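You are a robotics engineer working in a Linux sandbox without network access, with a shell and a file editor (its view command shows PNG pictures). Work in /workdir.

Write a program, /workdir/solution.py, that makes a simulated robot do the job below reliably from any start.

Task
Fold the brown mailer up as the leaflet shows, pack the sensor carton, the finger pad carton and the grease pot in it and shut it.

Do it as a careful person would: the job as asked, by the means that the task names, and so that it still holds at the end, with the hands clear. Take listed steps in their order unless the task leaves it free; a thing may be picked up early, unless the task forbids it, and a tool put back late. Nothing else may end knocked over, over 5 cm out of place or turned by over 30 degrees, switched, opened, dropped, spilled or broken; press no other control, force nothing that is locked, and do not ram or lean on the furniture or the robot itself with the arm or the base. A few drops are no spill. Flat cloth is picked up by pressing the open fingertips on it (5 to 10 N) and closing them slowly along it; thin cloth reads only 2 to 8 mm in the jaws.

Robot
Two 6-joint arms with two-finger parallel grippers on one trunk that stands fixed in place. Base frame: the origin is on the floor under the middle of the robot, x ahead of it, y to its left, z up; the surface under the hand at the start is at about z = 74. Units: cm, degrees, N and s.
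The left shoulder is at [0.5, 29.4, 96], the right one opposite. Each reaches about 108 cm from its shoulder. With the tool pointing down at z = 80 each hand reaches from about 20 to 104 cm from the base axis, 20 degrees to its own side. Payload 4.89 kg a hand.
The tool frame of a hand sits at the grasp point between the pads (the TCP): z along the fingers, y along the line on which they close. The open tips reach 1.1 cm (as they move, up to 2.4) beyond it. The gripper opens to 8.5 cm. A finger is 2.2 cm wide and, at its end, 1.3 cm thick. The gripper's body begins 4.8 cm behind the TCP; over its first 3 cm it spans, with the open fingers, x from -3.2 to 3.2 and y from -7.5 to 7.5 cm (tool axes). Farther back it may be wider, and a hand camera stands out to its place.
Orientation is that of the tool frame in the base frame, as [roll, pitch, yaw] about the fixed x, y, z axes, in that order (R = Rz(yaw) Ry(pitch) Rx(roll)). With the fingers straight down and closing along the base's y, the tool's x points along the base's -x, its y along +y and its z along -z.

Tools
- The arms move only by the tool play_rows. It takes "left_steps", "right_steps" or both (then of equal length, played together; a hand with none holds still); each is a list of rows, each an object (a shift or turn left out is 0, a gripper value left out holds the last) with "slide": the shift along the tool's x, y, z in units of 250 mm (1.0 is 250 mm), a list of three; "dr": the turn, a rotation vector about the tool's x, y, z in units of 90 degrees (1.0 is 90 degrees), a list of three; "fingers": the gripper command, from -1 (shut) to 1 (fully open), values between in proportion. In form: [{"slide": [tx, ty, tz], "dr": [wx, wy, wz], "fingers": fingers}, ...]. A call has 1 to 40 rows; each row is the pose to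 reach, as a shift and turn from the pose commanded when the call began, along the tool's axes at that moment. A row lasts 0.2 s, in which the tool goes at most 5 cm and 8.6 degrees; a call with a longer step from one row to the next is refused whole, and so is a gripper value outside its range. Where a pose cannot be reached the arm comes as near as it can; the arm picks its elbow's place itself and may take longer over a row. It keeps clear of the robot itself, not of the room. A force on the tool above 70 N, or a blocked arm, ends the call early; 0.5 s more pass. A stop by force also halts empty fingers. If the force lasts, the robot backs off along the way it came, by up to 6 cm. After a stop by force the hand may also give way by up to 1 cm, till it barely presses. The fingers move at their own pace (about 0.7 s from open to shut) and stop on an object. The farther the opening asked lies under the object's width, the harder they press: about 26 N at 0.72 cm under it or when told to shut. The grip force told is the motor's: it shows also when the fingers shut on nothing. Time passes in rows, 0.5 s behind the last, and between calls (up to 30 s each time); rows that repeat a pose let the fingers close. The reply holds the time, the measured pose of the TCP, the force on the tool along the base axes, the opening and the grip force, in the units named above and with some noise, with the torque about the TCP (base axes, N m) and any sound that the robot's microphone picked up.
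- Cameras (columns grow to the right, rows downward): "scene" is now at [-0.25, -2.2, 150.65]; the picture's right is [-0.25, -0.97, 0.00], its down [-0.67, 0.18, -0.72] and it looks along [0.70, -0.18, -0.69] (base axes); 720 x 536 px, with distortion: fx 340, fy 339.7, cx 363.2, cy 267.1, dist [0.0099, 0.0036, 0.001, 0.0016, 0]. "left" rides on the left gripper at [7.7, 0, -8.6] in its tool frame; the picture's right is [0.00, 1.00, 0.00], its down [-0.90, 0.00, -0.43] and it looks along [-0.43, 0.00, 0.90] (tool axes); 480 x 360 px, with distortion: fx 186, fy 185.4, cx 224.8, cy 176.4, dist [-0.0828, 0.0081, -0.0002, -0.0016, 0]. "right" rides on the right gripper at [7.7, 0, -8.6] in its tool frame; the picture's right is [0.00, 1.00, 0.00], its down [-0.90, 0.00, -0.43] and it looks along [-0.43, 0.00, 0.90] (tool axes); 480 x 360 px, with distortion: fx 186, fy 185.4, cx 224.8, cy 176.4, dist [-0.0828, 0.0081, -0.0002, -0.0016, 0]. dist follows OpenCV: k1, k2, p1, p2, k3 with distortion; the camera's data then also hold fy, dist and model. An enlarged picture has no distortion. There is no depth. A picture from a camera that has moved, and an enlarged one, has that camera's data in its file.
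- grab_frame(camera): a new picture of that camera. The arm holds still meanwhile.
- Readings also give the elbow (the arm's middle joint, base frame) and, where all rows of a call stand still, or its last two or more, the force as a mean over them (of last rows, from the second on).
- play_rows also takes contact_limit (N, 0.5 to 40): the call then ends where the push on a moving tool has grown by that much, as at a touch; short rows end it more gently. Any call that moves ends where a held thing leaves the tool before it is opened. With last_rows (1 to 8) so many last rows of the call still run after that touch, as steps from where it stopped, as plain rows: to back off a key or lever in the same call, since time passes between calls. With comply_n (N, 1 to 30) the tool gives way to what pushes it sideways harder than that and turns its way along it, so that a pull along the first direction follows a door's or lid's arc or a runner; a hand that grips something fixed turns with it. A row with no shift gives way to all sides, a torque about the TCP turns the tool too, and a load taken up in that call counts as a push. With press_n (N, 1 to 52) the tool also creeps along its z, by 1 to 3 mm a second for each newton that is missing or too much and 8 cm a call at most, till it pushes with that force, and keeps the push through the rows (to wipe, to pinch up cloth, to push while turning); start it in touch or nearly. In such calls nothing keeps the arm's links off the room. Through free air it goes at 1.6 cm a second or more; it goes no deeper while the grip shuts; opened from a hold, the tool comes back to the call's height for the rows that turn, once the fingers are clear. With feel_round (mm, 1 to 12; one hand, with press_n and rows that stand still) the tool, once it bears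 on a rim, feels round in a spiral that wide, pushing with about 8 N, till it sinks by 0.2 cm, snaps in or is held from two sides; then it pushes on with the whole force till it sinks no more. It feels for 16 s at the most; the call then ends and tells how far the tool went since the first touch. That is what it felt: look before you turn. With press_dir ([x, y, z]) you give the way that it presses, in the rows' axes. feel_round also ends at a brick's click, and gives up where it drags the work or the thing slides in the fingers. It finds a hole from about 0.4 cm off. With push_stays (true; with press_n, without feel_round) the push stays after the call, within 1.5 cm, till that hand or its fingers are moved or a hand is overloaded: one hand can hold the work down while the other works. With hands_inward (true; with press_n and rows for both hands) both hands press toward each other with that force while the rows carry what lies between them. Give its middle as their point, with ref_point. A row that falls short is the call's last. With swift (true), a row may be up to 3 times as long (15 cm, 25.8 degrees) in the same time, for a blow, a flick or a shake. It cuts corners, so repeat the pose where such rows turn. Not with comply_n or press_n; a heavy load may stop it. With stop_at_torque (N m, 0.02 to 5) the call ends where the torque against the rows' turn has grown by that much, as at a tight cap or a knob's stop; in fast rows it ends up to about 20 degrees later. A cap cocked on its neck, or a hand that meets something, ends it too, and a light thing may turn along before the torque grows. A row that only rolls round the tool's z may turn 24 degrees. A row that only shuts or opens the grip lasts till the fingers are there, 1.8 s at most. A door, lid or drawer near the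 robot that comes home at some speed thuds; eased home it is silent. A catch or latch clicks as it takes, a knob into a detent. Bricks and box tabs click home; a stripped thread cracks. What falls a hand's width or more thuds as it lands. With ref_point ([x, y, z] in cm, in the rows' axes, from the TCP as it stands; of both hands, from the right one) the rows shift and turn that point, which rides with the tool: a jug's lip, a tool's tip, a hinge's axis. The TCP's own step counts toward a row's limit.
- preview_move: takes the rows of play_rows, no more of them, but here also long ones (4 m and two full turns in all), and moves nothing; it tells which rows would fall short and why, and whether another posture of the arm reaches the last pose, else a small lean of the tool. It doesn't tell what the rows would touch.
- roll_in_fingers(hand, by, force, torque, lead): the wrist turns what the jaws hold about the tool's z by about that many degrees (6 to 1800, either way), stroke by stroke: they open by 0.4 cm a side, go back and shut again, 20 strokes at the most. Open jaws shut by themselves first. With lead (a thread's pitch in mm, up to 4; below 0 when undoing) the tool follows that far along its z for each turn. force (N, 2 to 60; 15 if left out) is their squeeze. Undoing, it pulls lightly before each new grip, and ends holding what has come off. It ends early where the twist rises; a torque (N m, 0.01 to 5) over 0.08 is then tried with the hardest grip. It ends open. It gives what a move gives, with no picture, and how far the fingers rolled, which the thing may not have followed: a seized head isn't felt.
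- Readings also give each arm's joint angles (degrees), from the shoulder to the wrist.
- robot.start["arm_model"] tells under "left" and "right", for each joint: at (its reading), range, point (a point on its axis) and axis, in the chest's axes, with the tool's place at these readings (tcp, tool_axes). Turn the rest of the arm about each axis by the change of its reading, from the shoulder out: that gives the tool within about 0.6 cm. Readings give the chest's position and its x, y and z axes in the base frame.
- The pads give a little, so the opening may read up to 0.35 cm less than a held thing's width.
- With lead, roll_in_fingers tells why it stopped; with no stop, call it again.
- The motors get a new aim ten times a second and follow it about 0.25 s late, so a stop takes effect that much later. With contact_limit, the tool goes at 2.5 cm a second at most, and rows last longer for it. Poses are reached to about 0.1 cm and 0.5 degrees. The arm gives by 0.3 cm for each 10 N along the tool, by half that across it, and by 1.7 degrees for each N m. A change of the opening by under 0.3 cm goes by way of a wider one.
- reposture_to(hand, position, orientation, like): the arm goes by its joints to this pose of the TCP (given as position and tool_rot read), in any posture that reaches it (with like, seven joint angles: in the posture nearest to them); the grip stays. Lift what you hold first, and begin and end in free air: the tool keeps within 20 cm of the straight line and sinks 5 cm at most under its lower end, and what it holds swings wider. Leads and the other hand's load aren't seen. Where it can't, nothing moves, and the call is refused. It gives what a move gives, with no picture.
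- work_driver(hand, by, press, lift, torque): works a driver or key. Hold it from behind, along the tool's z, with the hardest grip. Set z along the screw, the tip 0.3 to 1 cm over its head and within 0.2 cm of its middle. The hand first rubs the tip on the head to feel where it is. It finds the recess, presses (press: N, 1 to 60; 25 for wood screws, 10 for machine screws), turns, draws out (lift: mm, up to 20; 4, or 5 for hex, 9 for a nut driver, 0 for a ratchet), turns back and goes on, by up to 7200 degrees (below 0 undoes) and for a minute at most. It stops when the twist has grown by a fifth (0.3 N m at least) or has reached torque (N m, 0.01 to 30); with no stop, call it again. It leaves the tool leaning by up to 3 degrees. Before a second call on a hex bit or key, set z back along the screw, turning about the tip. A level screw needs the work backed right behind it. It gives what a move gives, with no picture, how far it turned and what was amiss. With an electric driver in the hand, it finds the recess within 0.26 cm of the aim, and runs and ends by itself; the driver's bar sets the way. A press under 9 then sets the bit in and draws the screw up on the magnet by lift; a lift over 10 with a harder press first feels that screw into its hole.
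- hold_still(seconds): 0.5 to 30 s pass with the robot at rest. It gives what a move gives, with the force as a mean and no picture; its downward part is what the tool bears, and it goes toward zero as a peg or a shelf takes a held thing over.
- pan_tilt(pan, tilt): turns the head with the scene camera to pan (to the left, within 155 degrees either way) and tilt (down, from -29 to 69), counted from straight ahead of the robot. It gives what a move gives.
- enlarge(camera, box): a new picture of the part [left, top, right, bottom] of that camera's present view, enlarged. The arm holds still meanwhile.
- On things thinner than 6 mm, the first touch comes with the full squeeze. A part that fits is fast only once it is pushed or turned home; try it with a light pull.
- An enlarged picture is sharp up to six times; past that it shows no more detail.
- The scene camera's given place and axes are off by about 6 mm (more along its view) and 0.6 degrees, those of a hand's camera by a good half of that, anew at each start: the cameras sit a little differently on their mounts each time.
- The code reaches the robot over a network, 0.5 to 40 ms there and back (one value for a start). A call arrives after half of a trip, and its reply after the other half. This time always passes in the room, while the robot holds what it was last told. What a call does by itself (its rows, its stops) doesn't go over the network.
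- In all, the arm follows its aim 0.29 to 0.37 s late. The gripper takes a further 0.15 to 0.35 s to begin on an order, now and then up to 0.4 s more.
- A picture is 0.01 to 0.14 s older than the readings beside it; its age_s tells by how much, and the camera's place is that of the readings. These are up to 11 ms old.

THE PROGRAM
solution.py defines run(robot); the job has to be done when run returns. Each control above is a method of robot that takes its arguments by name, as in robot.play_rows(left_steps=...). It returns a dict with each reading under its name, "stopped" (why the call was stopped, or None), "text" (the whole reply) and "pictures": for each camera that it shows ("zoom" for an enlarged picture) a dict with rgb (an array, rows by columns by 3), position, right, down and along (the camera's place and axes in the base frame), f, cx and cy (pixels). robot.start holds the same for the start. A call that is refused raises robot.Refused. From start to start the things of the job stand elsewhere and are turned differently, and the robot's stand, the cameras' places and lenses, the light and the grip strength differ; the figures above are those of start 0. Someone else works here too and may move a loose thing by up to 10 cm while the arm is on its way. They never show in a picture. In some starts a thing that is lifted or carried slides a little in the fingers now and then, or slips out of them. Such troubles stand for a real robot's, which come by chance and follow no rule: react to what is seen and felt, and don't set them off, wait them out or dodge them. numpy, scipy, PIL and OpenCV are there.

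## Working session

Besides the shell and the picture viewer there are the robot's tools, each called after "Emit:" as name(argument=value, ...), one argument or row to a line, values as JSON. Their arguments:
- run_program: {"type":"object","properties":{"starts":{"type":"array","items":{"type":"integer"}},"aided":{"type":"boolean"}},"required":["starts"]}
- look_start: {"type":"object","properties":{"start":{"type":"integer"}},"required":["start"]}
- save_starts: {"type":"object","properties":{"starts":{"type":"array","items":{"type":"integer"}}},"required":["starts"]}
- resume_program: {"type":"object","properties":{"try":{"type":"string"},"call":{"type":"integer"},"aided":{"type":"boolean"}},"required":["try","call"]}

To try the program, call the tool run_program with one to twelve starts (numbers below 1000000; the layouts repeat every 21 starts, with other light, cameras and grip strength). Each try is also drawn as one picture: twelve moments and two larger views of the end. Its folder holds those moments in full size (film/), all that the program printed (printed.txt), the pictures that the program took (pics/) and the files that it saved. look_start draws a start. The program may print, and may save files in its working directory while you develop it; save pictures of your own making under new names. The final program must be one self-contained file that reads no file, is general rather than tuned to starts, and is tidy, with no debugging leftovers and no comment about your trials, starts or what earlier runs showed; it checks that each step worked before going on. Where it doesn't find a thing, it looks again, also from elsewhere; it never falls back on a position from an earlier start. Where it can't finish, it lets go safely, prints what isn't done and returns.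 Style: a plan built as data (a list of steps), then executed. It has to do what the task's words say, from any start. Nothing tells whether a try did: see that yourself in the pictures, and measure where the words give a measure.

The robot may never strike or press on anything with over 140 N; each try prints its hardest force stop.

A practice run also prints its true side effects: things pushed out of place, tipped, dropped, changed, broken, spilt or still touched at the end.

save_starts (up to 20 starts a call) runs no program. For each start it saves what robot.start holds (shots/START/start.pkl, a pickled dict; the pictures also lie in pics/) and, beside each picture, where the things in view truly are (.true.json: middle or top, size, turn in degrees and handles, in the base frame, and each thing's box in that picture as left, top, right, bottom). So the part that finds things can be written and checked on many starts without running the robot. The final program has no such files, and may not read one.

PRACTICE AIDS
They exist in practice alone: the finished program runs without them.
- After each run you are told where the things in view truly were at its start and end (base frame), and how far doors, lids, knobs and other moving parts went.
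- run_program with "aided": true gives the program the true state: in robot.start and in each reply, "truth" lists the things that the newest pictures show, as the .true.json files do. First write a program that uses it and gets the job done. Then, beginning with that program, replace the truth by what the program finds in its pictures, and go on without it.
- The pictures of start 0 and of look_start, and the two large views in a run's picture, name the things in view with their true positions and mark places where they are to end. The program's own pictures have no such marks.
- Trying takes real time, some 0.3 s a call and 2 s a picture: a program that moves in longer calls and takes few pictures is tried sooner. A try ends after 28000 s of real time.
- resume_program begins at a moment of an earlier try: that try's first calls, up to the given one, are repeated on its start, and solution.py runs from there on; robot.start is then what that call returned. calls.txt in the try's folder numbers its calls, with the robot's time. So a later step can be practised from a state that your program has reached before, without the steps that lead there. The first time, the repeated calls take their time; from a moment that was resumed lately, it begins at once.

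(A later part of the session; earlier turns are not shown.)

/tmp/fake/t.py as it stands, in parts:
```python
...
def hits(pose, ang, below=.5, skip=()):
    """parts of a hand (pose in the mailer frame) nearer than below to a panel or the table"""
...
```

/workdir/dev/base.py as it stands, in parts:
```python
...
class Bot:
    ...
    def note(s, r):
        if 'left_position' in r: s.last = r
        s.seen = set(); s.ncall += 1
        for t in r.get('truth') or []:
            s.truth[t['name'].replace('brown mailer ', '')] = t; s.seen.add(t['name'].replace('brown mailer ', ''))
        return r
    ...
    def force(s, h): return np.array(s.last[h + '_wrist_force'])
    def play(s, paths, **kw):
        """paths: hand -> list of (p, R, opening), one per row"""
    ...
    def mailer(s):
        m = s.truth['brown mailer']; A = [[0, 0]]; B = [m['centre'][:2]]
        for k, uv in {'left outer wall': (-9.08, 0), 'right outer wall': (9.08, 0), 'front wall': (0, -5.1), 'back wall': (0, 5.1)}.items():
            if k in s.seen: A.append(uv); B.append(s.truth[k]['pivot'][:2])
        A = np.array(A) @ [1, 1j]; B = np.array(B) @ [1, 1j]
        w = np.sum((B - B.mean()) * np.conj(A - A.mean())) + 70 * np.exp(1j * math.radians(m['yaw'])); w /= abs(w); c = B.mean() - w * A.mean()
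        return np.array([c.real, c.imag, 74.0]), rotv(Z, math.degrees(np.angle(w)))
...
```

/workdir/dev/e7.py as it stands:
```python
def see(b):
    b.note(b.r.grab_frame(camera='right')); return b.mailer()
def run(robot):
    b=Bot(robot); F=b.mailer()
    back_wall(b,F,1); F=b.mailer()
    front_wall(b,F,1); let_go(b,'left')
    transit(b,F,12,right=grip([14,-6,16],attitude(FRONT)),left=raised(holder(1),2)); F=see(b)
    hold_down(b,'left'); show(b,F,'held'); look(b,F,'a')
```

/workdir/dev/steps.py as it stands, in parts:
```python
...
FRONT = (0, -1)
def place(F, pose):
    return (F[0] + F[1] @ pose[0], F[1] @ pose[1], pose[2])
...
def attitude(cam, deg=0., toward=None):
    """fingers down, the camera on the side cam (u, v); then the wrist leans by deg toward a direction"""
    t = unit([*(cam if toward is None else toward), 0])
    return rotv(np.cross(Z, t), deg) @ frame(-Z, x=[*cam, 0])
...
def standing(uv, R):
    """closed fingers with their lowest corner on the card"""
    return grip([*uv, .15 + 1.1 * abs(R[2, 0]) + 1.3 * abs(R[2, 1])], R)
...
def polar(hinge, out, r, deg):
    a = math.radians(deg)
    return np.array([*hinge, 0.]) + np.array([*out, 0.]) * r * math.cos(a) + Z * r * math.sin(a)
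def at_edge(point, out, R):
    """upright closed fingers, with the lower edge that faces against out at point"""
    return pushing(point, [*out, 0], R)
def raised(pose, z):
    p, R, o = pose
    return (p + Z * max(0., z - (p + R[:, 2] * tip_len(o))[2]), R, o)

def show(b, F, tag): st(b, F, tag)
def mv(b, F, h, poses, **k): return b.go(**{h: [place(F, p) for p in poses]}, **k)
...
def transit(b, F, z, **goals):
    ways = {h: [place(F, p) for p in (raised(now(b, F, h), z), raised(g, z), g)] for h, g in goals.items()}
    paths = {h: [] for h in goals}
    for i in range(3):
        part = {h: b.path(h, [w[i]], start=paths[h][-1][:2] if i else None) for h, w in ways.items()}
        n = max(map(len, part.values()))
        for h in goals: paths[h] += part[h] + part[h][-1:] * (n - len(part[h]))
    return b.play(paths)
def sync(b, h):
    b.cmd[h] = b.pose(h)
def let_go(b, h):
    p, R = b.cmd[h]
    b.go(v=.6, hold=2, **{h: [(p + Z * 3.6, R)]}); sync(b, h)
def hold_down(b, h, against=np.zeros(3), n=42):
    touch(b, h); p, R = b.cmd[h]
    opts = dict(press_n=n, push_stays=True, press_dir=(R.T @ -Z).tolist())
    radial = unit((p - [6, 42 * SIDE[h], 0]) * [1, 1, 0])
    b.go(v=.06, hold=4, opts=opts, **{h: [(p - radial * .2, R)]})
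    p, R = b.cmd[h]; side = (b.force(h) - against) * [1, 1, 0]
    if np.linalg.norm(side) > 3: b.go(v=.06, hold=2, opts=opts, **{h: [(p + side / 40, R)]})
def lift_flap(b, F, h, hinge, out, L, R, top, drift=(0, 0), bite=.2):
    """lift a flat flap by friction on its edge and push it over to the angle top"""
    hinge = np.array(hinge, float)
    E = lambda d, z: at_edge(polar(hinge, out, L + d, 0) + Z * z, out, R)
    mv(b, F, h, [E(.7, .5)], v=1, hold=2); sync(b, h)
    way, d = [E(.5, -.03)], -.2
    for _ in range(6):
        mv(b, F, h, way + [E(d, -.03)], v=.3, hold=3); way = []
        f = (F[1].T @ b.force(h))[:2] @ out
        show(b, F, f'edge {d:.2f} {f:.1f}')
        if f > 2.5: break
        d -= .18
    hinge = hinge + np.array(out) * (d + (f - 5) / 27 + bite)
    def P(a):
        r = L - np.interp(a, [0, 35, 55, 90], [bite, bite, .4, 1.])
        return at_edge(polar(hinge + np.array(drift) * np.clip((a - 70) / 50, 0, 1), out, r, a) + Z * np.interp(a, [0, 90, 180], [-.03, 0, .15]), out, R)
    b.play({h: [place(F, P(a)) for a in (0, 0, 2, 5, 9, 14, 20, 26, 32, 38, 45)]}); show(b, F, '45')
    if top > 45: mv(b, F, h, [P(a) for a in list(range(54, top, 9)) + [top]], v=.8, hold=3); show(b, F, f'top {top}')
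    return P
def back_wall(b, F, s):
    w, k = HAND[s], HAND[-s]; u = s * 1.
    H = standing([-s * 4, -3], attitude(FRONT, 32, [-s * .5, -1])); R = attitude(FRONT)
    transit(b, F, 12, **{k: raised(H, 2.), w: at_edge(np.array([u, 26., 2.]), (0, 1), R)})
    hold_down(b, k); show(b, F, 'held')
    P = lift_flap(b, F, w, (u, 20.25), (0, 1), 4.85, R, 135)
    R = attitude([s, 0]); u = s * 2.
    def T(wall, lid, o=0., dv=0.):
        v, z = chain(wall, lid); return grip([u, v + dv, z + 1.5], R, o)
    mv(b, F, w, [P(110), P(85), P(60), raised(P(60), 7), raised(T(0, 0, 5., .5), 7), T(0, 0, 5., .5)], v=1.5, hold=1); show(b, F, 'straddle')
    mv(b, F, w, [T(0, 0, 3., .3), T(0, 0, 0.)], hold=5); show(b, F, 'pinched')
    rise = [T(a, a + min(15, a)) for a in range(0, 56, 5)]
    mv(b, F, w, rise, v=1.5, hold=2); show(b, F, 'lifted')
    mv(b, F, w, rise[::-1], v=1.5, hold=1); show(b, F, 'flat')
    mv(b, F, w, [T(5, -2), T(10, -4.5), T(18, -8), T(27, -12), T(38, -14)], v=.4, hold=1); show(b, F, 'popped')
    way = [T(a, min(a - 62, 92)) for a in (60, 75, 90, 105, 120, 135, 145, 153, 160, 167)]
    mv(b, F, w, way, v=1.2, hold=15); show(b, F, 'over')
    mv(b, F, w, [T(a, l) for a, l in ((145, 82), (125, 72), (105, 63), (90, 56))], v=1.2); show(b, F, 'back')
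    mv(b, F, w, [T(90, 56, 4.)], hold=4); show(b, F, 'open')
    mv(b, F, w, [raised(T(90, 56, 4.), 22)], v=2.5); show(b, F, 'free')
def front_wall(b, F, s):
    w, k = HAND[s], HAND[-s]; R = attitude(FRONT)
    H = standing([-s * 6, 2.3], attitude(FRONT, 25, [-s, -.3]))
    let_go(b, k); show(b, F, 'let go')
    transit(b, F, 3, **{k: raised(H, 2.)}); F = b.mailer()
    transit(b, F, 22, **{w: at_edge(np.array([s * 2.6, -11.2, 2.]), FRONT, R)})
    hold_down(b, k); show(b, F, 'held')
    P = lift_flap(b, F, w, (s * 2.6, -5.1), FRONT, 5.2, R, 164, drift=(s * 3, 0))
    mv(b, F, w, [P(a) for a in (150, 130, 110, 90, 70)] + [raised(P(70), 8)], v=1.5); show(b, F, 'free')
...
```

```bash
cd /workdir && ./lg
```

```text
/workdir/runs/014_start10
#4 10s held l:[-4.02 -2.95 0.69] F[0.5 0.5 40.9] r:[1.08 27.05 2.00] F[-0.5 -1.3 0.2]   M=[66.2, -15.5, 74.1] -122.0 t0
#6 14s edge -0.20 0.4 l:[-4.02 -2.95 0.69] F[0.2 0.7 40.6] r:[0.95 26.12 -0.00] F[0.6 0.4 3.1]   M=[66.2, -15.5, 74.1] -122.0 t0
#7 16s edge -0.38 4.5 l:[-4.02 -2.95 0.69] F[0.5 1.1 40.5] r:[0.95 26.05 -0.01] F[-0.1 4.5 4.5]   M=[66.2, -15.5, 74.1] -122.0 t0
#8 18s 45 l:[-4.02 -2.98 0.69] F[1.7 -1.0 39.9] r:[1.07 24.69 3.29] F[2.6 6.2 2.5]  TF=44 M=[66.1, -15.5, 74.1] -122.0 t0
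#9 22s top 135 l:[-4.02 -2.97 0.69] F[0.7 -0.0 40.6] r:[0.96 18.49 2.80] F[-0.7 1.9 0.0]  L=1 TF=138 M=[66.1, -15.5, 74.1] -122.0 t0
#10 28s straddle l:[-4.02 -2.97 0.69] F[1.9 -0.1 41.2] r:[1.96 20.79 1.36] F[0.2 0.5 0.0]  TF=72 M=[66.1, -15.5, 74.1] -122.0 t0
#11 30s pinched l:[-4.02 -2.97 0.69] F[1.9 0.4 40.3] r:[1.91 20.23 1.40] F[-1.0 -2.3 1.7]  TF=90 M=[66.2, -15.5, 74.1] -122.0 t0
#12 34s lifted l:[-4.02 -2.97 0.69] F[1.3 -0.8 40.5] r:[1.91 11.42 15.09] F[-3.1 1.4 0.2]  BW=58 L=10 TF=22 M=[66.1, -15.5, 74.1] -122.0 t0
#13 38s flat l:[-4.03 -2.96 0.69] F[-0.5 0.6 41.2] r:[1.87 20.21 1.40] F[-1.5 -1.9 0.4]  BW=1 L=-2 TF=90 M=[66.2, -15.5, 74.1] -122.0 t0
#14 40s popped l:[-4.04 -3.08 0.67] F[-0.2 -2.9 41.3] r:[2.16 19.26 2.25] F[4.4 8.4 0.5]  BW=28 L=-37 TF=100 M=[66.0, -15.4, 74.1] -123.0 t0
#15 48s over l:[-4.04 -3.07 0.67] F[-0.4 -3.1 40.9] r:[1.86 -0.30 12.90] F[-4.8 -0.6 8.5]  BW=163 LBE=-75 L=-72 TF=-1 M=[66.0, -15.4, 74.1] -123.0 t0
#16 51s back l:[-4.04 -3.08 0.67] F[0.9 -3.6 40.9] r:[2.01 10.69 14.82] F[-0.3 -0.9 -0.9]  BW=88 LBE=-39 L=-33 TF=34 M=[66.0, -15.4, 74.1] -123.0 t0
#17 53s open l:[-4.04 -3.08 0.67] F[-0.1 -3.5 41.2] r:[2.02 10.72 14.86] F[-1.1 0.1 -0.1]  BW=85 LBE=-39 L=-32 TF=35 M=[66.0, -15.4, 74.1] -123.0 t0
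#18 54s free l:[-4.04 -3.08 0.67] F[0.6 -3.0 40.8] r:[2.19 10.63 21.82] F[0.2 0.7 -0.4]  BW=85 LBE=-39 L=-32 TF=35 M=[66.0, -15.4, 74.1] -123.0 t0
#19 56s let go l:[-4.07 -3.07 1.98] F[-0.8 -0.0 -0.4] r:[1.98 10.92 21.73] F[-0.2 -0.5 -0.6]  BW=84 LBE=-39 L=-33 TF=35 M=[65.9, -15.3, 74.1] -123.0 t0
#24 70s held l:[-5.98 2.46 0.38] F[0.4 -3.9 41.9] r:[2.64 -12.43 1.82] F[-0.9 -0.4 -0.3]  BW=84 LBE=-39 L=-33 TF=35? M=[65.9, -15.3, 74.1] -123.0 t0
#26 75s edge -0.20 5.6 l:[-5.98 2.46 0.38] F[0.0 -3.6 42.4] r:[2.55 -11.36 -0.02] F[0.9 -5.6 1.8]  BW=84 LBE=-39 L=-33 TF=35? M=[65.9, -15.3, 74.1] -123.0 t0
#27 77s 45 l:[-5.98 2.46 0.38] F[-0.1 -3.2 42.6] r:[2.52 -9.68 3.36] F[0.1 0.4 -0.2]  BW=84 LBE=-39 L=-33 TF=35? M=[65.9, -15.4, 74.1] -122.0 t0
#28 82s top 164 l:[-5.97 2.46 0.38] F[0.2 -4.2 42.8] r:[5.56 -2.21 1.25] F[0.6 -0.3 -0.2]  BW=84 LBE=-39 L=-33? RBE=-39 TF=35? M=[65.9, -15.4, 74.1] -122.0 t0
#29 85s free l:[-5.98 2.47 0.39] F[-0.9 -0.3 40.2] r:[2.49 -7.79 7.89] F[0.2 0.4 -0.4]  BW=84 LBE=-39 L=-33 RBE=-39? TF=35? M=[65.9, -15.4, 74.1] -122.0 t0
#35 98s held l:[-5.17 -0.87 0.34] F[0.2 -2.7 41.5] r:[13.96 -5.96 15.95] F[-0.8 -0.2 0.1]  BW=83 LBE=-39 L=-33 RBE=-39? TF=35? M=[65.8, -15.3, 74.1] -122.0 t0
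```

```bash
cd /workdir && python3 - <<'EOF'
s=open('dev/steps.py').read()
a=s.index("def lift_flap("); z=s.index("def back_wall(")
s=s[:a]+'''def lift_flap(b, F, h, hinge, out, L, R, top, drift=(0, 0)):
    """lift a flat flap by friction on its edge and push it over to the angle top"""
    hinge = np.array(hinge, float)
    E = lambda d, z: at_edge(polar(hinge, out, L + d, 0) + Z * z, out, R)
    push = lambda: (F[1].T @ b.force(h))[:2] @ out
    for bite in (.33, .45, .55):
        mv(b, F, h, [E(.8, .5)], v=1.5, hold=2); sync(b, h)
        way, d = [E(.5, -.03)], -.25
        for _ in range(6):
            mv(b, F, h, way + [E(d, -.03)], v=.3, hold=2); way = []
            show(b, F, f'edge {d:.2f}')
            if push() > 3: break
            d -= .2
        found = d + push() / 30
        def P(a):
            r = L - np.interp(a, [0, 15, 35, 55, 90], [bite, bite, .25, .4, 1.])
            return at_edge(polar(hinge + np.array(out) * found + np.array(drift) * np.clip((a - 70) / 50, 0, 1), out, r, a) + Z * np.interp(a, [0, 90, 180], [-.03, 0, .15]), out, R)
        b.play({h: [place(F, P(a)) for a in (0, 0, 1.5, 3.5, 6, 9, 13, 18, 24, 30, 36, 42, 42, 42)]}); show(b, F, f'42 {found:.2f}')
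        if push() > 1.: break
    if top > 45: mv(b, F, h, [P(a) for a in list(range(50, top, 9)) + [top]], v=.8, hold=3); show(b, F, f'top {top}')
    return P
'''+s[z:]
s=s.replace("H = standing([-s * 6, 2.3], attitude(FRONT, 25, [-s, -.3]))","H = standing([-s * 3.5, 2.7], attitude(FRONT, 33, [-s, -.15]))")
s=s.replace("hold_down(b, k); show(b, F, 'held')\n    P = lift_flap(b, F, w, (s * 2.6","hold_down(b, k, F[1] @ [0, 4, 0]); show(b, F, 'held')\n    P = lift_flap(b, F, w, (s * 2.6")
s=s.replace("hold_down(b, k); show(b, F, 'held')\n    P = lift_flap(b, F, w, (u, 20.25","hold_down(b, k, F[1] @ [0, -4, 0]); show(b, F, 'held')\n    P = lift_flap(b, F, w, (u, 20.25")
s=s.replace("drift=(s * 3, 0)","drift=(s * 4, 0)")
s=s.replace("R = attitude([s, 0]); u = s * 2.","R = attitude([s, 0]); u = s * .5")
open('dev/steps.py','w').write(s)
EOF
cat > dev/t3.py <<'EOF'
s=1
H = standing([-s * 3.5, 2.7], attitude(FRONT, 33, [-s, -.15]))
for fw,ear in ((0,0),(90,0),(140,0),(155,-50),(165,-80)):
    ang={'back wall':84,'lid':-33,'tuck flap':36,'front wall':fw,'left back ear':-39,'right back ear':-39,'left front ear':ear,'right front ear':ear}
    print(fw,hits(H,ang,.8,('base',)))
EOF
./dt dev/t3.py; ./mk dev/base.py dev/kin.py dev/model.py dev/steps.py dev/e7.py && python3 dev/fake.py 10
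```

```text
0 [('block', 'lid', 0.71), ('block', 'left lid wing', 0.17)]
90 [('block', 'lid', 0.71), ('block', 'left lid wing', 0.17)]
140 [('block', 'lid', 0.71), ('block', 'left lid wing', 0.17)]
155 [('block', 'lid', 0.71), ('block', 'left lid wing', 0.17)]
165 [('block', 'lid', 0.71), ('block', 'left lid wing', 0.17)]
CHECK {'gap': -0.03655078858480021, 'spare': 32.30903131835368, 'roll': 47.61588496298923}
CHECK {'gap': 0.3862572091826453, 'spare': 31.417677517624682, 'roll': 46.49624697526933}
dry run ok
```

Emit:
run_program(
  starts=[10],
  aided=true,
)

```text
start 10: the program ran to its end; ended at 100 s after 36 calls; force stops 0; side effects: spares box is still touched; picture: runs/015_start10/film.png
truly, at the start (base frame, cm): brown mailer middle [66.2, -15.5, 74.1], turned -122.0 degrees; sensor carton middle [94.8, -1.0, 75.1], turned -81.0 degrees; brown mailer inside top [66.5, -15.7, 74.2], turned -122.0 degrees; finger pad carton middle [87.6, 19.1, 75.0], turned 163.0 degrees; grease pot middle [69.8, -39.6, 75.2], turned -21.0 degrees; brown mailer right inner wall middle [57.0, -30.2, 74.1], turned to -0.0 degrees (shut 90.0, open 0.0); brown mailer right wall top middle [58.5, -27.8, 74.1], turned to -0.0 degrees (shut 90.0, open 0.0); brown mailer right outer wall middle [60.0, -25.4, 74.1], turned to -0.0 degrees (shut 90.0, open 0.0); brown mailer right back ear middle [66.7, -28.9, 74.1], turned to 0.0 degrees (shut 90.0, open 0.0); brown mailer right front ear middle [53.9, -20.9, 74.1], turned to -0.0 degrees (shut 90.0, open 0.0); brown mailer right lid wing middle [73.9, -32.3, 74.1], turned to 0.0 degrees (shut 90.0, open 0.0); brown mailer back wall middle [72.7, -19.6, 74.1], turned to -0.0 degrees (shut 90.0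, open 0.0); brown mailer front wall middle [59.7, -11.4, 74.1], turned to 0.0 degrees (shut 90.0, open 0.0); brown mailer lid middle [79.1, -23.6, 74.1], turned to -0.0 degrees (shut 90.0, open 0.0); brown mailer left front ear middle [65.6, -2.2, 74.1], turned to -0.0 degrees (shut 90.0, open 0.0); brown mailer tuck flap middle [85.3, -27.5, 74.1], turned to -0.0 degrees (shut 90.0, open 0.0)
truly, at the end (base frame, cm): brown mailer middle [65.8, -15.4, 74.1], turned -121.0 degrees; sensor carton middle [94.8, -1.0, 75.1], turned -81.0 degrees; brown mailer inside top [66.1, -15.6, 74.2], turned -121.0 degrees; finger pad carton middle [87.6, 19.1, 75.0], turned 163.0 degrees; grease pot middle [69.8, -39.6, 75.2], turned -21.0 degrees; brown mailer left outer wall middle [71.9, -5.5, 74.1], turned to 0.1 degrees (shut 90.0, open 0.0); brown mailer front wall middle [61.1, -12.6, 76.6], turned to 81.4 degrees (shut 90.0, open 0.0); brown mailer left front ear middle [65.8, -2.9, 76.3], turned to -31.6 degrees (shut 90.0, open 0.0); brown mailer back wall middle [70.4, -18.3, 76.7], turned to 82.6 degrees (shut 90.0, open 0.0); brown mailer left wall top middle [73.4, -3.0, 74.1], turned to -0.0 degrees (shut 90.0, open 0.0); brown mailer left back ear middle [77.1, -9.9, 76.3], turned to -37.9 degrees (shut 90.0, open 0.0); brown mailer left inner wall middle [74.8, -0.7, 74.1], turned to -0.0 degrees (shut 90.0, open 0.0); brown mailer left lid wing middle [78.9, -11.5, 83.2], turned to 0.1 degrees (shut 90.0, open 0.0); brown mailer lid middle [73.5, -20.1, 83.0], turned to -33.2 degrees (shut 90.0, open 0.0); brown mailer right front ear middle [54.6, -21.1, 76.3], turned to -31.5 degrees (shut 90.0, open 0.0); brown mailer right outer wall middle [59.7, -25.4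, 74.1], turned to 0.0 degrees (shut 90.0, open 0.0)
truly, parts that move: brown mailer right inner wall turns from 90 (shut) to 0 (open) degrees: -0 at the start, -0 to -0 on the way, -0 at the end; brown mailer right wall top turns from 90 (shut) to 0 (open) degrees: -0 at the start, -0 to -0 on the way, -0 at the end; brown mailer right outer wall turns from 90 (shut) to 0 (open) degrees: -0 at the start, -0 to 0.1 on the way, 0 at the end; brown mailer right back ear turns from 90 (shut) to 0 (open) degrees: 0 at the start, -38.2 to 0 on the way, -38 at the end; brown mailer right front ear turns from 90 (shut) to 0 (open) degrees: -0 at the start, -63.4 to -0 on the way, -31.5 at the end; brown mailer right lid wing turns from 90 (shut) to 0 (open) degrees: 0 at the start, 0 to 0.1 on the way, 0.1 at the end; brown mailer back wall turns from 90 (shut) to 0 (open) degrees: -0 at the start, -0 to 162.3 on the way, 82.6 at the end; brown mailer front wall turns from 90 (shut) to 0 (open) degrees: 0 at the start, 0 to 160.2 on the way, 81.4 at the end
```

```bash
cd /workdir && ./lg
```

```text
/workdir/runs/015_start10
#4 10s held l:[-4.04 -3.02 0.69] F[2.1 -5.1 41.9] r:[1.09 27.02 2.00] F[-0.2 0.6 -0.6]   M=[66.2, -15.5, 74.1] -122.0 t0
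#6 13s edge -0.25 l:[-4.05 -3.01 0.69] F[1.4 -5.3 41.0] r:[0.92 26.05 -0.00] F[-0.5 2.4 2.1]   M=[66.2, -15.5, 74.1] -122.0 t0
#7 14s edge -0.45 l:[-4.05 -3.01 0.69] F[2.7 -5.2 42.0] r:[0.92 26.05 0.01] F[1.0 7.8 1.0]   M=[66.2, -15.5, 74.1] -122.0 t0
#8 18s 42 -0.19 l:[-4.04 -3.02 0.69] F[0.4 -5.4 42.6] r:[1.02 24.86 3.10] F[1.5 5.9 2.5]  TF=42 M=[66.2, -15.5, 74.1] -122.0 t0
#9 21s top 135 l:[-4.04 -3.02 0.69] F[-0.1 -5.0 43.0] r:[0.97 18.53 2.77] F[-1.3 1.5 0.9]  L=1 TF=138 M=[66.2, -15.5, 74.1] -122.0 t0
#10 28s straddle l:[-4.04 -3.02 0.69] F[0.1 -3.6 41.8] r:[0.35 20.80 1.30] F[-0.3 1.4 -0.4]  TF=72 M=[66.2, -15.5, 74.1] -122.0 t0
#11 30s pinched l:[-4.05 -3.01 0.69] F[0.9 -4.0 42.3] r:[0.32 20.25 1.39] F[-0.0 -3.3 1.6]  TF=90 M=[66.2, -15.5, 74.1] -122.0 t0
#12 34s lifted l:[-4.05 -3.01 0.69] F[0.2 -4.5 42.6] r:[0.38 11.53 15.02] F[-1.7 1.0 0.4]  BW=58 L=10 TF=22 M=[66.1, -15.5, 74.1] -122.0 t0
#13 38s flat l:[-4.05 -3.00 0.69] F[-1.5 -3.5 44.4] r:[0.32 20.28 1.39] F[-0.1 -5.0 1.1]  BW=1 L=-2 TF=90 M=[66.2, -15.5, 74.1] -122.0 t0
#14 40s popped l:[-4.04 -3.02 0.69] F[-0.1 -4.7 42.3] r:[0.46 19.34 2.26] F[4.3 7.3 0.8]  BW=30 L=-40 TF=101 M=[66.1, -15.5, 74.1] -123.0 t0
#15 49s over l:[-4.04 -3.02 0.69] F[0.4 -3.9 42.4] r:[0.30 -0.21 12.92] F[-4.0 -1.0 7.5]  BW=162 LBE=-74 L=-71 TF=-1 M=[66.1, -15.5, 74.1] -123.0 t0
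#16 52s back l:[-4.04 -3.02 0.69] F[-0.3 -5.0 43.4] r:[0.39 10.77 14.79] F[-0.8 -0.8 0.0]  BW=89 LBE=-38 L=-34 TF=35 M=[66.1, -15.5, 74.1] -123.0 t0
#17 53s open l:[-4.04 -3.02 0.69] F[0.5 -4.3 42.8] r:[0.45 10.85 14.79] F[0.4 -0.9 0.0]  BW=85 LBE=-38 L=-33 TF=34 M=[66.1, -15.5, 74.1] -123.0 t0
#18 54s free l:[-4.04 -3.02 0.69] F[-0.5 -4.9 43.0] r:[0.61 10.71 21.79] F[-0.5 -0.2 -0.6]  BW=85 LBE=-38 L=-33 TF=34 M=[66.1, -15.5, 74.1] -123.0 t0
#19 57s let go l:[-4.06 -3.16 2.04] F[0.1 0.8 0.3] r:[0.33 10.87 21.69] F[-0.1 -0.1 -1.6]  BW=84 LBE=-38 L=-33 TF=34 M=[66.0, -15.5, 74.1] -122.0 t0
#24 71s held l:[-3.49 2.87 0.49] F[1.4 2.2 41.9] r:[2.57 -12.22 1.73] F[-0.1 0.2 -0.1]  BW=83 LBE=-38 L=-33 RBE=-38? TF=34? M=[66.0, -15.5, 74.1] -122.0 t0
#26 75s edge -0.25 l:[-3.49 2.87 0.49] F[2.7 2.3 41.9] r:[2.63 -11.35 0.01] F[0.6 -7.2 3.2]  BW=83 LBE=-38 L=-33 RBE=-38? TF=34? M=[66.0, -15.5, 74.1] -122.0 t0
#27 78s 42 -0.01 l:[-3.49 2.87 0.49] F[2.9 3.1 41.6] r:[2.63 -10.17 3.24] F[3.0 -9.1 4.2]  BW=83 FW=38 LBE=-38 L=-33 RBE=-38? TF=34? M=[66.1, -15.6, 74.1] -122.0 t0
#28 84s top 164 l:[-3.50 2.87 0.49] F[2.4 2.6 41.6] r:[6.50 -2.22 1.49] F[-1.1 -5.9 6.7]  BW=83 FW=160 LBE=-38 LFE=-63 L=-33 RBE=-38 RFE=-63 TF=34? M=[66.1, -15.6, 74.1] -121.0 t0
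#29 87s free l:[-3.50 2.87 0.49] F[1.7 2.2 41.9] r:[2.55 -7.77 7.85] F[-0.3 -0.2 -0.2]  BW=83 FW=82 LBE=-38 LFE=-32 L=-33 RBE=-38? RFE=-32 TF=34? M=[66.1, -15.6, 74.1] -121.0 t0
#35 100s held l:[-5.24 -0.74 0.36] F[0.2 -1.4 43.1] r:[13.79 -6.15 15.93] F[-0.4 -0.6 0.6]  BW=83 FW=81 LBE=-38 LFE=-32 L=-33 RBE=-38? RFE=-32 TF=34? M=[65.8, -15.4, 74.1] -121.0 t0
```

```bash
cd /workdir && for r in 004_start10 005_start10 006_start5 007_start5 009_start5; do echo == $r; cut -c1-200 runs/$r/log.txt | sed -e 's/l:\[.*r:/r:/' | tail -22; done
```

```text
== 004_start10
#23.0 z -0.05 r:[4.98 -12.57 0.00] F[-0.14 0.98 1.60] o0.00 
       BW=0 FW=0 LBE=0 LFE=0 LIW=-0 LLW=0 LOW=0 LWT=-0 L=-0 RBE=0? RFE=-0 RIW=-0? RLW=0? ROW=0 RWT=-0? TF=-0? M=[66.2, -15.6, 74.1] -122.0 t0
#24.9 z -0.1 r:[4.98 -12.57 0.00] F[-0.43 1.26 2.10] o0.00 
       BW=0 FW=0 LBE=0 LFE=0 LIW=-0 LLW=0 LOW=0 LWT=-0 L=-0 RBE=0? RFE=-0 RIW=-0? RLW=0? ROW=0 RWT=-0? TF=-0? M=[66.2, -15.6, 74.1] -122.0 t0
#27.7 v -11.4 r:[5.04 -11.50 0.02] F[0.08 0.05 -0.50] o0.00 
       BW=0 FW=0 LBE=0 LFE=0 LIW=-0 LLW=0? LOW=0 LWT=-0 L=-0 RBE=0? RFE=-0 RIW=-0? RLW=0? ROW=0 RWT=-0 TF=-0? M=[66.2, -15.6, 74.1] -122.0 t0
#29.3 v -11.1 r:[5.02 -11.27 0.01] F[0.34 -2.62 0.80] o0.00 
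       BW=0 FW=0 LBE=0 LFE=0 LIW=-0 LLW=0? LOW=0 LWT=-0 L=-0 RBE=0? RFE=-0 RIW=-0? RLW=0? ROW=0 RWT=-0 TF=-0? M=[66.2, -15.6, 74.1] -122.0 t0
#30.9 v -11.0 r:[5.06 -11.14 -0.01] F[1.17 -2.81 0.20] o0.00 
       BW=0 FW=0 LBE=0 LFE=0 LIW=-0 LLW=0? LOW=0 LWT=-0 L=-0 RBE=0? RFE=-0 RIW=-0? RLW=0? ROW=0 RWT=-0 TF=-0? M=[66.2, -15.7, 74.1] -122.0 t0
#32.6 v -10.9 r:[5.04 -11.07 0.03] F[2.54 -4.07 0.60] o0.00 
       BW=0 FW=0 LBE=0 LFE=0 LIW=-0 LLW=0? LOW=0 LWT=-0 L=-0 RBE=0? RFE=-0 RIW=-0? RLW=0? ROW=0 RWT=-0 TF=-0? M=[66.2, -15.7, 74.1] -122.0 t0
#34.2 v -10.8 r:[5.06 -11.06 0.01] F[3.44 -5.51 0.20] o0.00 
       BW=0 FW=0 LBE=0 LFE=0 LIW=-0 LLW=0? LOW=0 LWT=-0 L=-0 RBE=0? RFE=-0 RIW=-0? RLW=0? ROW=0 RWT=-0 TF=-0? M=[66.3, -15.7, 74.1] -122.0 t0
#35.8 v -10.7 r:[5.11 -10.86 0.02] F[1.59 -3.49 -0.60] o0.00 
       BW=0 FW=0 LBE=0 LFE=0 LIW=-0 LLW=0? LOW=0 LWT=-0 L=-0 RBE=0? RFE=0 RIW=-0? RLW=0? ROW=0 RWT=-0 TF=-0? M=[66.3, -15.8, 74.1] -121.0 t0
#38.3 z 0.3 r:[5.10 -10.83 0.23] F[2.52 -2.90 -0.30] o0.00 
       BW=0 FW=2 LBE=0 LFE=0 LIW=-0 LLW=0? LOW=0 LWT=-0 L=-0 RBE=0? RFE=0 RIW=-0? RLW=0? ROW=0 RWT=-0 TF=-0? M=[66.3, -15.8, 74.1] -121.0 t0
#40.5 z 0.6 r:[5.13 -10.79 0.53] F[2.63 -4.02 -0.70] o0.00 
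       BW=0 FW=6 LBE=0 LFE=0 LIW=-0 LLW=0? LOW=0 LWT=-0 L=-0 RBE=0? RFE=0 RIW=-0? RLW=0? ROW=0 RWT=-0 TF=-0? M=[66.4, -15.8, 74.1] -121.0 t0
#42.9 z 1.0 r:[4.97 -10.63 1.03] F[0.21 -0.34 0.00] o0.00 
       BW=0 FW=0 LBE=0 LFE=0 LIW=-0 LLW=0? LOW=0 LWT=-0 L=-0 RBE=0? RFE=0 RIW=-0? RLW=0? ROW=0 RWT=-0 TF=-0? M=[66.4, -15.8, 74.1] -121.0 t0
== 005_start10
#42.4 back 30 r:[2.08 -12.25 16.24] F[-0.38 0.23 0.00] o0.00 
       BW=-0 FW=0 LBE=0? LFE=-0 LIW=-0 LOW=-0 LWT=-0 L=-0? RBE=0 RFE=-0 RIW=-0 RLW=0? ROW=-0 RWT=-0 TF=-0? M=[66.2, -15.5, 74.1] -122.0 t0
#48.6 top 145 r:[2.04 -7.94 17.50] F[-5.15 -54.98 -4.20] o0.00 
       BW=-0 FW=0 LBE=0 LFE=-0 LIW=-0? LOW=-0 LWT=-0 L=-0? RBE=0 RFE=-0 RIW=-0 RLW=0? ROW=-0 RWT=-0 TF=-0? M=[66.2, -15.5, 74.1] -122.0 t0
#50.5 back 130 r:[1.97 -8.17 18.32] F[-4.53 -51.06 -6.30] o0.00 
       BW=-0 FW=0 LBE=0 LFE=-0 LIW=-0? LOW=-0 LWT=-0 L=-0? RBE=0 RFE=-0 RIW=-0 RLW=0? ROW=-0 RWT=-0 TF=-0? M=[66.2, -15.5, 74.1] -122.0 t0
#51.9 back 115 r:[1.93 -8.55 18.91] F[-3.52 -45.12 -9.70] o0.00 
       BW=-0 FW=0 LBE=0 LFE=-0 LIW=-0? LOW=-0 LWT=-0 L=-0? RBE=0 RFE=-0 RIW=-0 RLW=0? ROW=-0 RWT=-0 TF=-0? M=[66.2, -15.5, 74.1] -122.0 t0
#53.3 back 100 r:[2.04 -9.30 19.00] F[-3.27 -41.19 -11.40] o0.00 
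       BW=-0 FW=0 LBE=0? LFE=-0 LIW=-0 LOW=-0 LWT=-0 L=-0? RBE=0 RFE=-0 RIW=-0 RLW=0? ROW=-0 RWT=-0 TF=-0? M=[66.2, -15.5, 74.1] -122.0 t0
#54.9 back 85 r:[2.06 -9.94 18.71] F[-1.93 -25.03 -8.00] o0.00 
       BW=-0 FW=0 LBE=0? LFE=-0 LIW=-0 LOW=-0 LWT=-0 L=-0? RBE=0 RFE=-0 RIW=-0 RLW=0? ROW=-0 RWT=-0 TF=-0? M=[66.2, -15.5, 74.1] -122.0 t0
#56.5 back 70 r:[2.08 -10.32 18.26] F[-0.63 -0.51 0.00] o0.00 
       BW=-0 FW=0 LBE=0? LFE=-0 LIW=-0 LOW=-0 LWT=-0 L=-0? RBE=0 RFE=-0 RIW=-0 RLW=0? ROW=-0 RWT=-0 TF=-0? M=[66.2, -15.5, 74.1] -122.0 t0
#58.2 back 55 r:[2.10 -11.02 17.69] F[0.50 -0.04 -0.20] o0.00 
       BW=-0 FW=0 LBE=0? LFE=-0 LIW=-0 LOW=-0 LWT=-0 L=-0? RBE=0 RFE=-0 RIW=-0 RLW=0? ROW=-0 RWT=-0 TF=-0? M=[66.2, -15.5, 74.1] -122.0 t0
#59.6 back 40 r:[2.02 -11.68 16.95] F[0.83 -0.19 0.10] o0.00 
       BW=-0 FW=0 LBE=0? LFE=-0 LIW=-0 LOW=-0 LWT=-0 L=-0? RBE=0 RFE=-0 RIW=-0 RLW=0? ROW=-0 RWT=-0 TF=-0? M=[66.2, -15.5, 74.1] -122.0 t0
#61.0 back 25 r:[2.10 -12.26 15.91] F[-0.36 0.01 -0.30] o0.00 
       BW=-0 FW=0 LBE=0? LFE=-0 LIW=-0 LOW=-0 LWT=-0 L=-0? RBE=0 RFE=-0 RIW=-0 RLW=0? ROW=-0 RWT=-0 TF=-0? M=[66.2, -15.5, 74.1] -122.0 t0
#72.3 later r:[2.10 -12.26 15.91] F[0.73 0.34 0.20] o0.00 
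       BW=-0 FW=0 LBE=0? LFE=-0 LIW=-0 LOW=-0 LWT=-0 L=-0? RBE=0 RFE=-0 RIW=-0 RLW=0? ROW=-0 RWT=-0 TF=-0? M=[66.2, -15.5, 74.1] -122.0 t0
== 006_start5
#16 27s back 30 r:[4.22 0.17 0.81] F[5.9 0.2 24.7]   M=[71.6, -1.1, 74.1] -127.0 t0
#17 31s top 90 r:[4.16 0.18 0.79] F[6.8 -0.4 26.9]   M=[71.6, -1.1, 74.1] -127.0 t0
#20 33s back 75 r:[4.15 0.17 0.79] F[7.7 -0.2 26.6]   M=[71.6, -1.1, 74.1] -127.0 t0
#21 35s back 60 r:[4.13 0.17 0.80] F[6.8 -0.6 26.2]   M=[71.6, -1.1, 74.1] -127.0 t0
#22 36s back 45 r:[4.13 0.17 0.80] F[5.5 -0.5 25.9]   M=[71.6, -1.1, 74.1] -127.0 t0
#23 38s back 30 r:[4.13 0.17 0.80] F[4.7 -0.9 25.9]   M=[71.6, -1.1, 74.1] -127.0 t0
#24 43s top 120 r:[4.11 0.17 0.80] F[3.7 0.0 26.5]   M=[71.6, -1.0, 74.1] -127.0 t0
#27 45s back 105 r:[4.11 0.16 0.80] F[3.2 -0.6 26.1]   M=[71.6, -1.0, 74.1] -127.0 t0
#28 46s back 90 r:[4.11 0.16 0.80] F[3.5 -0.8 26.3]   M=[71.6, -1.0, 74.1] -127.0 t0
#29 48s back 75 r:[4.10 0.17 0.80] F[3.9 0.0 25.4]   M=[71.7, -1.0, 74.1] -127.0 t0
#30 50s back 60 r:[4.10 0.17 0.80] F[4.0 0.0 26.0]   M=[71.7, -1.0, 74.1] -127.0 t0
#31 51s back 45 r:[4.10 0.17 0.80] F[3.4 0.4 26.7]   M=[71.7, -1.0, 74.1] -127.0 t0
#32 52s back 30 r:[4.10 0.17 0.80] F[3.9 -0.9 25.6]   M=[71.7, -1.0, 74.1] -127.0 t0
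#33 58s top 140 r:[4.09 0.16 0.80] F[2.9 -0.1 26.5]   M=[71.7, -1.0, 74.1] -127.0 t0
#36 60s back 125 r:[4.10 0.17 0.79] F[3.4 -0.3 26.4]   M=[71.7, -1.0, 74.1] -127.0 t0
#37 62s back 110 r:[4.11 0.18 0.80] F[3.9 -0.8 27.8]   M=[71.7, -1.0, 74.1] -127.0 t0
#38 63s back 95 r:[4.10 0.17 0.79] F[2.7 -0.9 27.2]   M=[71.7, -1.0, 74.1] -127.0 t0
#39 65s back 80 r:[4.09 0.17 0.79] F[4.1 -0.7 26.4]   M=[71.7, -1.0, 74.1] -127.0 t0
#40 67s back 65 r:[4.09 0.17 0.80] F[4.6 -0.1 26.1]   M=[71.7, -1.0, 74.1] -127.0 t0
#41 68s back 50 r:[4.09 0.18 0.80] F[4.2 0.2 25.9]   M=[71.7, -1.0, 74.1] -127.0 t0
#42 70s back 35 r:[4.09 0.18 0.80] F[3.9 -0.6 26.4]   M=[71.7, -1.0, 74.1] -127.0 t0
#43 80s later r:[4.06 0.17 0.78] F[3.1 -0.8 28.3]   M=[71.7, -1.0, 74.1] -127.0 t0
== 007_start5
#14 22s a 20 r:[2.09 2.79 0.81] F[0.1 -0.5 2.1]  FW=1 M=[71.3, -1.7, 74.1] -127.0 t0
#15 24s end r:[2.09 2.79 0.81] F[-0.2 -0.6 1.8]  FW=1 M=[71.3, -1.7, 74.1] -127.0 t0
#17 29s y table r:[2.11 2.43 0.82] F[-1.0 0.1 1.8] stopped in row 6 (left hand): the force   M=[71.3, -1.7, 74.1] -127.0 t0
#18 31s dz 0.15 r:[2.13 2.44 0.83] F[0.1 0.1 0.0]   M=[71.4, -1.8, 74.1] -127.0 t0
#19 32s r 5.1 r:[2.13 2.44 0.83] F[0.8 -0.4 0.8]   M=[71.5, -1.8, 74.1] -127.0 t0
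#20 33s r 4.85 r:[2.13 2.44 0.83] F[0.1 -0.8 1.0]   M=[71.6, -1.9, 74.1] -127.0 t0
#21 34s a 4 r:[2.13 2.44 0.83] F[0.0 -0.2 1.1]   M=[71.6, -1.9, 74.1] -127.0 t0
#22 35s a 8 r:[2.13 2.44 0.83] F[0.1 -0.0 0.4]   M=[71.6, -1.9, 74.1] -127.0 t0
#23 36s a 12 r:[2.13 2.44 0.83] F[0.0 -0.5 1.1]   M=[71.6, -1.9, 74.1] -127.0 t0
#24 38s a 16 r:[2.13 2.44 0.83] F[-0.0 0.9 0.7]   M=[71.6, -1.9, 74.1] -127.0 t0
#25 38s a 20 r:[2.13 2.44 0.83] F[0.5 0.5 -0.1]   M=[71.6, -1.9, 74.1] -127.0 t0
#26 41s end r:[2.13 2.44 0.83] F[0.3 -0.2 0.8]   M=[71.6, -1.9, 74.1] -127.0 t0
#28 44s i table r:[2.16 2.08 0.83] F[0.1 -0.6 1.0] stopped in row 5 (left hand): the force   M=[71.7, -1.9, 74.1] -127.0 t0
#29 45s dz 0.30 r:[2.15 2.08 0.83] F[0.5 -0.2 1.4]   M=[71.7, -1.9, 74.1] -127.0 t0
#30 47s r 5.1 r:[2.15 2.08 0.83] F[-0.1 -0.4 -0.3]   M=[71.7, -1.9, 74.1] -127.0 t0
#31 48s r 4.85 r:[2.15 2.08 0.83] F[-0.5 -0.1 0.4]   M=[71.7, -1.9, 74.1] -127.0 t0
#32 49s a 4 r:[2.15 2.08 0.83] F[0.5 0.0 0.3]   M=[71.7, -1.9, 74.1] -127.0 t0
#33 50s a 8 r:[2.15 2.08 0.83] F[0.2 -0.9 0.7]   M=[71.7, -1.9, 74.1] -127.0 t0
#34 51s a 12 r:[2.15 2.08 0.83] F[0.6 -0.4 0.5]   M=[71.7, -1.9, 74.1] -127.0 t0
#35 52s a 16 r:[2.15 2.08 0.83] F[-0.2 -0.3 0.5]   M=[71.7, -1.9, 74.1] -127.0 t0
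#36 53s a 20 r:[2.15 2.08 0.83] F[0.3 0.9 0.2]   M=[71.7, -1.9, 74.1] -127.0 t0
#37 55s end r:[2.15 2.08 0.83] F[0.3 -0.2 -0.5]   M=[71.7, -1.9, 74.1] -127.0 t0
== 009_start5
#14 44s    back r:[4.11 2.91 0.78] F[2.7 -2.1 34.1]  FW=36 M=[71.2, -1.5, 74.1] -127.0 t0
#15 49s    later r:[4.10 2.90 0.80] F[1.7 -1.0 34.3]  FW=36 M=[71.2, -1.5, 74.1] -127.0 t0
#16 53s top 90 r:[4.10 2.90 0.80] F[2.5 -1.3 33.9]  FW=88 M=[71.2, -1.5, 74.1] -127.0 t0
#17 56s    back r:[4.10 2.90 0.80] F[1.8 -1.1 33.5]  FW=45 M=[71.3, -1.5, 74.1] -127.0 t0
#18 62s    later r:[4.09 2.91 0.80] F[2.9 -1.3 34.8]  FW=45 M=[71.3, -1.5, 74.1] -127.0 t0
#19 66s top 90 r:[4.09 2.91 0.80] F[1.2 -0.1 33.6]  FW=88 M=[71.3, -1.5, 74.1] -127.0 t0
#20 69s    back r:[4.09 2.91 0.80] F[2.1 -0.7 33.8]  FW=47 M=[71.3, -1.5, 74.1] -127.0 t0
#21 74s    later r:[4.08 2.91 0.80] F[1.3 -1.8 34.5]  FW=47 M=[71.3, -1.5, 74.1] -127.0 t0
#22 78s top 90 r:[4.08 2.91 0.80] F[1.1 -0.9 34.9]  FW=88 M=[71.3, -1.5, 74.1] -127.0 t0
#23 89s held r:[4.08 2.92 0.80] F[0.2 -0.3 34.2]  FW=88 M=[71.3, -1.6, 74.1] -127.0 t0
#24 92s    back r:[4.08 2.92 0.80] F[0.3 -0.5 34.1]  FW=51 M=[71.3, -1.6, 74.1] -127.0 t0
#25 98s    later r:[4.08 2.92 0.80] F[1.7 -0.4 34.5]  FW=51 M=[71.3, -1.5, 74.1] -127.0 t0
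#26 102s top 105 r:[4.08 2.92 0.80] F[1.6 0.3 34.3]  FW=103 M=[71.3, -1.5, 74.1] -127.0 t0
#27 105s    back r:[4.07 2.92 0.80] F[1.1 -0.2 33.9]  FW=56 M=[71.3, -1.5, 74.1] -127.0 t0
#28 111s    later r:[4.07 2.93 0.80] F[0.9 -1.0 33.9]  FW=56 M=[71.3, -1.5, 74.1] -127.0 t0
#29 116s top 120 r:[4.07 2.93 0.80] F[2.1 0.6 33.2]  FW=119 M=[71.3, -1.5, 74.1] -127.0 t0
#30 119s    back r:[4.07 2.93 0.80] F[0.3 -0.4 33.3]  FW=64 M=[71.3, -1.5, 74.1] -127.0 t0
#31 125s    later r:[4.07 2.93 0.80] F[1.0 0.1 35.5]  FW=64 M=[71.3, -1.5, 74.1] -127.0 t0
#32 131s top 135 r:[4.07 2.93 0.80] F[0.1 -0.4 33.7]  FW=134 M=[71.3, -1.5, 74.1] -127.0 t0
#33 134s    back r:[4.07 2.93 0.80] F[1.3 -0.3 34.8]  FW=77 M=[71.3, -1.5, 74.1] -127.0 t0
#34 140s    later r:[4.07 2.93 0.80] F[-0.2 0.2 33.1]  FW=77 M=[71.3, -1.5, 74.1] -127.0 t0
#35 170s later r:[4.05 2.93 0.80] F[0.2 1.2 33.9]  FW=77 M=[71.3, -1.5, 74.1] -127.0 t0
```

View /workdir/runs/015_start10/a.png

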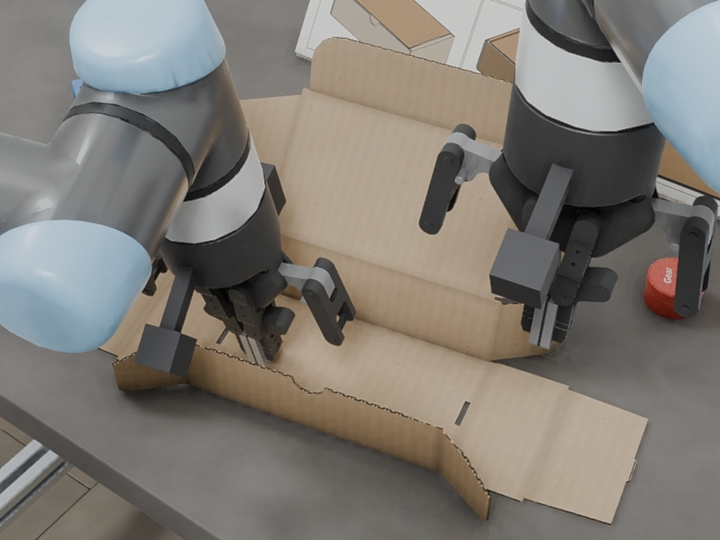

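```bash
cd /workdir && cat > dev/e8.py <<'EOF'
def see(b,cam='right'):
    b.note(b.r.grab_frame(camera=cam)); return b.mailer()
def run(robot):
    b=Bot(robot); b.note(robot.grab_frame(camera='scene')); F=b.mailer(); R=attitude(FRONT); show(b,F,'start')
    P=lambda a: at_edge(polar((6.3,-5.1),FRONT,4.2,a)+Z*.1,FRONT,R)
    transit(b,F,9,right=P(55))
    for top,wait,v in ((100,0,.5),(120,0,.5),(120,0,2),(120,6,.5)):
        mv(b,F,'right',[P(a) for a in range(60,top+1,10)],v=1.2,hold=2+5*wait); show(b,F,f'top {top} {wait} {v}')
        mv(b,F,'right',[P(a) for a in range(top,59,-10)],v=v,hold=2); show(b,F,'  back')
    let_go(b,'left')
    H = standing([-3.5, 2.7], attitude(FRONT, 33, [-1, -.15]))
    transit(b,F,4,left=raised(H,2)); hold_down(b,'left'); F=b.mailer()
    for top,wait,v in ((140,0,.5),(160,0,.5),(165,0,.5),(165,0,2),(165,6,.5),(165,0,2)):
        mv(b,F,'right',[P(a) for a in list(range(60,top,10))+[top]],v=1.2,hold=2+5*wait); show(b,F,f'top {top} {wait} {v}')
        mv(b,F,'right',[P(a) for a in range(top,59,-10)],v=v,hold=2); show(b,F,'  back')
EOF
./mk dev/base.py dev/kin.py dev/model.py dev/steps.py dev/e8.py; tail -3 runs/015_start10/calls.txt
```

```text
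34 97.9 s play_rows
35 99.5 s play_rows
36 99.5 s enlarge
```

Emit:
resume_program(
  try="015_start10",
  call=35,
  aided=true,
)

```text
start 10: the program crashed; ended at 107 s after 4 calls; force stops 0; side effects: spares box is still touched; picture: runs/016_start10/film.png
truly, at the start (base frame, cm): brown mailer middle [66.2, -15.5, 74.1], turned -122.0 degrees; sensor carton middle [94.8, -1.0, 75.1], turned -81.0 degrees; brown mailer inside top [66.5, -15.7, 74.2], turned -122.0 degrees; finger pad carton middle [87.6, 19.1, 75.0], turned 163.0 degrees; grease pot middle [69.8, -39.6, 75.2], turned -21.0 degrees; brown mailer right inner wall middle [57.0, -30.2, 74.1], turned to -0.0 degrees (shut 90.0, open 0.0); brown mailer right wall top middle [58.5, -27.8, 74.1], turned to -0.0 degrees (shut 90.0, open 0.0); brown mailer right outer wall middle [60.0, -25.4, 74.1], turned to -0.0 degrees (shut 90.0, open 0.0); brown mailer right back ear middle [66.7, -28.9, 74.1], turned to 0.0 degrees (shut 90.0, open 0.0); brown mailer right front ear middle [53.9, -20.9, 74.1], turned to -0.0 degrees (shut 90.0, open 0.0); brown mailer right lid wing middle [73.9, -32.3, 74.1], turned to 0.0 degrees (shut 90.0, open 0.0); brown mailer back wall middle [72.7, -19.6, 74.1], turned to -0.0 degrees (shut 90.0, open 0.0); brown mailer front wall middle [59.7, -11.4, 74.1], turned to 0.0 degrees (shut 90.0, open 0.0); brown mailer lid middle [79.1, -23.6, 74.1], turned to -0.0 degrees (shut 90.0, open 0.0); brown mailer left front ear middle [65.6, -2.2, 74.1], turned to -0.0 degrees (shut 90.0, open 0.0); brown mailer tuck flap middle [85.3, -27.5, 74.1], turned to -0.0 degrees (shut 90.0, open 0.0)
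truly, at the end (base frame, cm): brown mailer middle [65.8, -15.5, 74.1], turned -121.0 degrees; sensor carton middle [94.8, -1.0, 75.1], turned -81.0 degrees; brown mailer inside top [66.2, -15.7, 74.2], turned -121.0 degrees; finger pad carton middle [87.6, 19.1, 75.0], turned 163.0 degrees; grease pot middle [69.8, -39.6, 75.2], turned -21.0 degrees; brown mailer right front ear middle [54.6, -21.2, 76.3], turned to -29.9 degrees (shut 90.0, open 0.0); brown mailer left outer wall middle [71.9, -5.5, 74.1], turned to 0.1 degrees (shut 90.0, open 0.0); brown mailer front wall middle [61.1, -12.6, 76.6], turned to 81.2 degrees (shut 90.0, open 0.0); brown mailer left front ear middle [65.8, -2.9, 76.3], turned to -30.0 degrees (shut 90.0, open 0.0); brown mailer back wall middle [70.5, -18.3, 76.7], turned to 82.6 degrees (shut 90.0, open 0.0); brown mailer left wall top middle [73.4, -3.0, 74.1], turned to -0.0 degrees (shut 90.0, open 0.0); brown mailer left back ear middle [77.1, -9.9, 76.3], turned to -37.8 degrees (shut 90.0, open 0.0); brown mailer right outer wall middle [59.7, -25.4, 74.1], turned to 0.0 degrees (shut 90.0, open 0.0); brown mailer left inner wall middle [74.8, -0.7, 74.1], turned to -0.0 degrees (shut 90.0, open 0.0); brown mailer right wall top middle [58.3, -27.9, 74.1], turned to -0.0 degrees (shut 90.0, open 0.0); brown mailer left lid wing middle [78.9, -11.5, 83.2], turned to 0.2 degrees (shut 90.0, open 0.0)
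truly, parts that move: brown mailer right inner wall turns from 90 (shut) to 0 (open) degrees: -0 at the start, -0 to -0 on the way, -0 at the end; brown mailer right wall top turns from 90 (shut) to 0 (open) degrees: -0 at the start, -0 to -0 on the way, -0 at the end; brown mailer right outer wall turns from 90 (shut) to 0 (open) degrees: -0 at the start, -0 to 0.1 on the way, 0 at the end; brown mailer right back ear turns from 90 (shut) to 0 (open) degrees: 0 at the start, -38.2 to 0 on the way, -38.2 at the end; brown mailer right front ear turns from 90 (shut) to 0 (open) degrees: -0 at the start, -59.6 to -0 on the way, -29.9 at the end; brown mailer right lid wing turns from 90 (shut) to 0 (open) degrees: 0 at the start, 0 to 0.1 on the way, 0.1 at the end; brown mailer back wall turns from 90 (shut) to 0 (open) degrees: -0 at the start, -0 to 162.4 on the way, 82.6 at the end; brown mailer front wall turns from 90 (shut) to 0 (open) degrees: 0 at the start, 0 to 159.2 on the way, 81.2 at the end
Traceback (most recent call last):
  File "solution.py", line 367, in run
    mv(b,F,'right',[P(a) for a in range(60,top+1,10)],v=1.2,hold=2+5*wait); show(b,F,f'top {top} {wait} {v}')
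    ~~^^^^^^^^^^^^^^^^^^^^^^^^^^^^^^^^^^^^^^^^^^^^^^^^^^^^^^^^^^^^^^^^^^^^
  File "solution.py", line 237, in mv
    def mv(b, F, h, poses, **k): return b.go(**{h: [place(F, p) for p in poses]}, **k)
                                        ~~~~^^^^^^^^^^^^^^^^^^^^^^^^^^^^^^^^^^^^^^^^^^
  File "solution.py", line 79, in go
    return s.play(paths, **(opts or {}))
           ~~~~~~^^^^^^^^^^^^^^^^^^^^^^^
  File "solution.py", line 47, in play
    if w['gap'] < -1 or w['spare'] < 0 or w['roll'] > 175: raise RuntimeError(str(w))
                                                           ^^^^^^^^^^^^^^^^^^^^^^^^^^
RuntimeError: {'gap': -1.6736323349734405, 'spare': 34.58838090851225, 'roll': 44.50865296098096}
```

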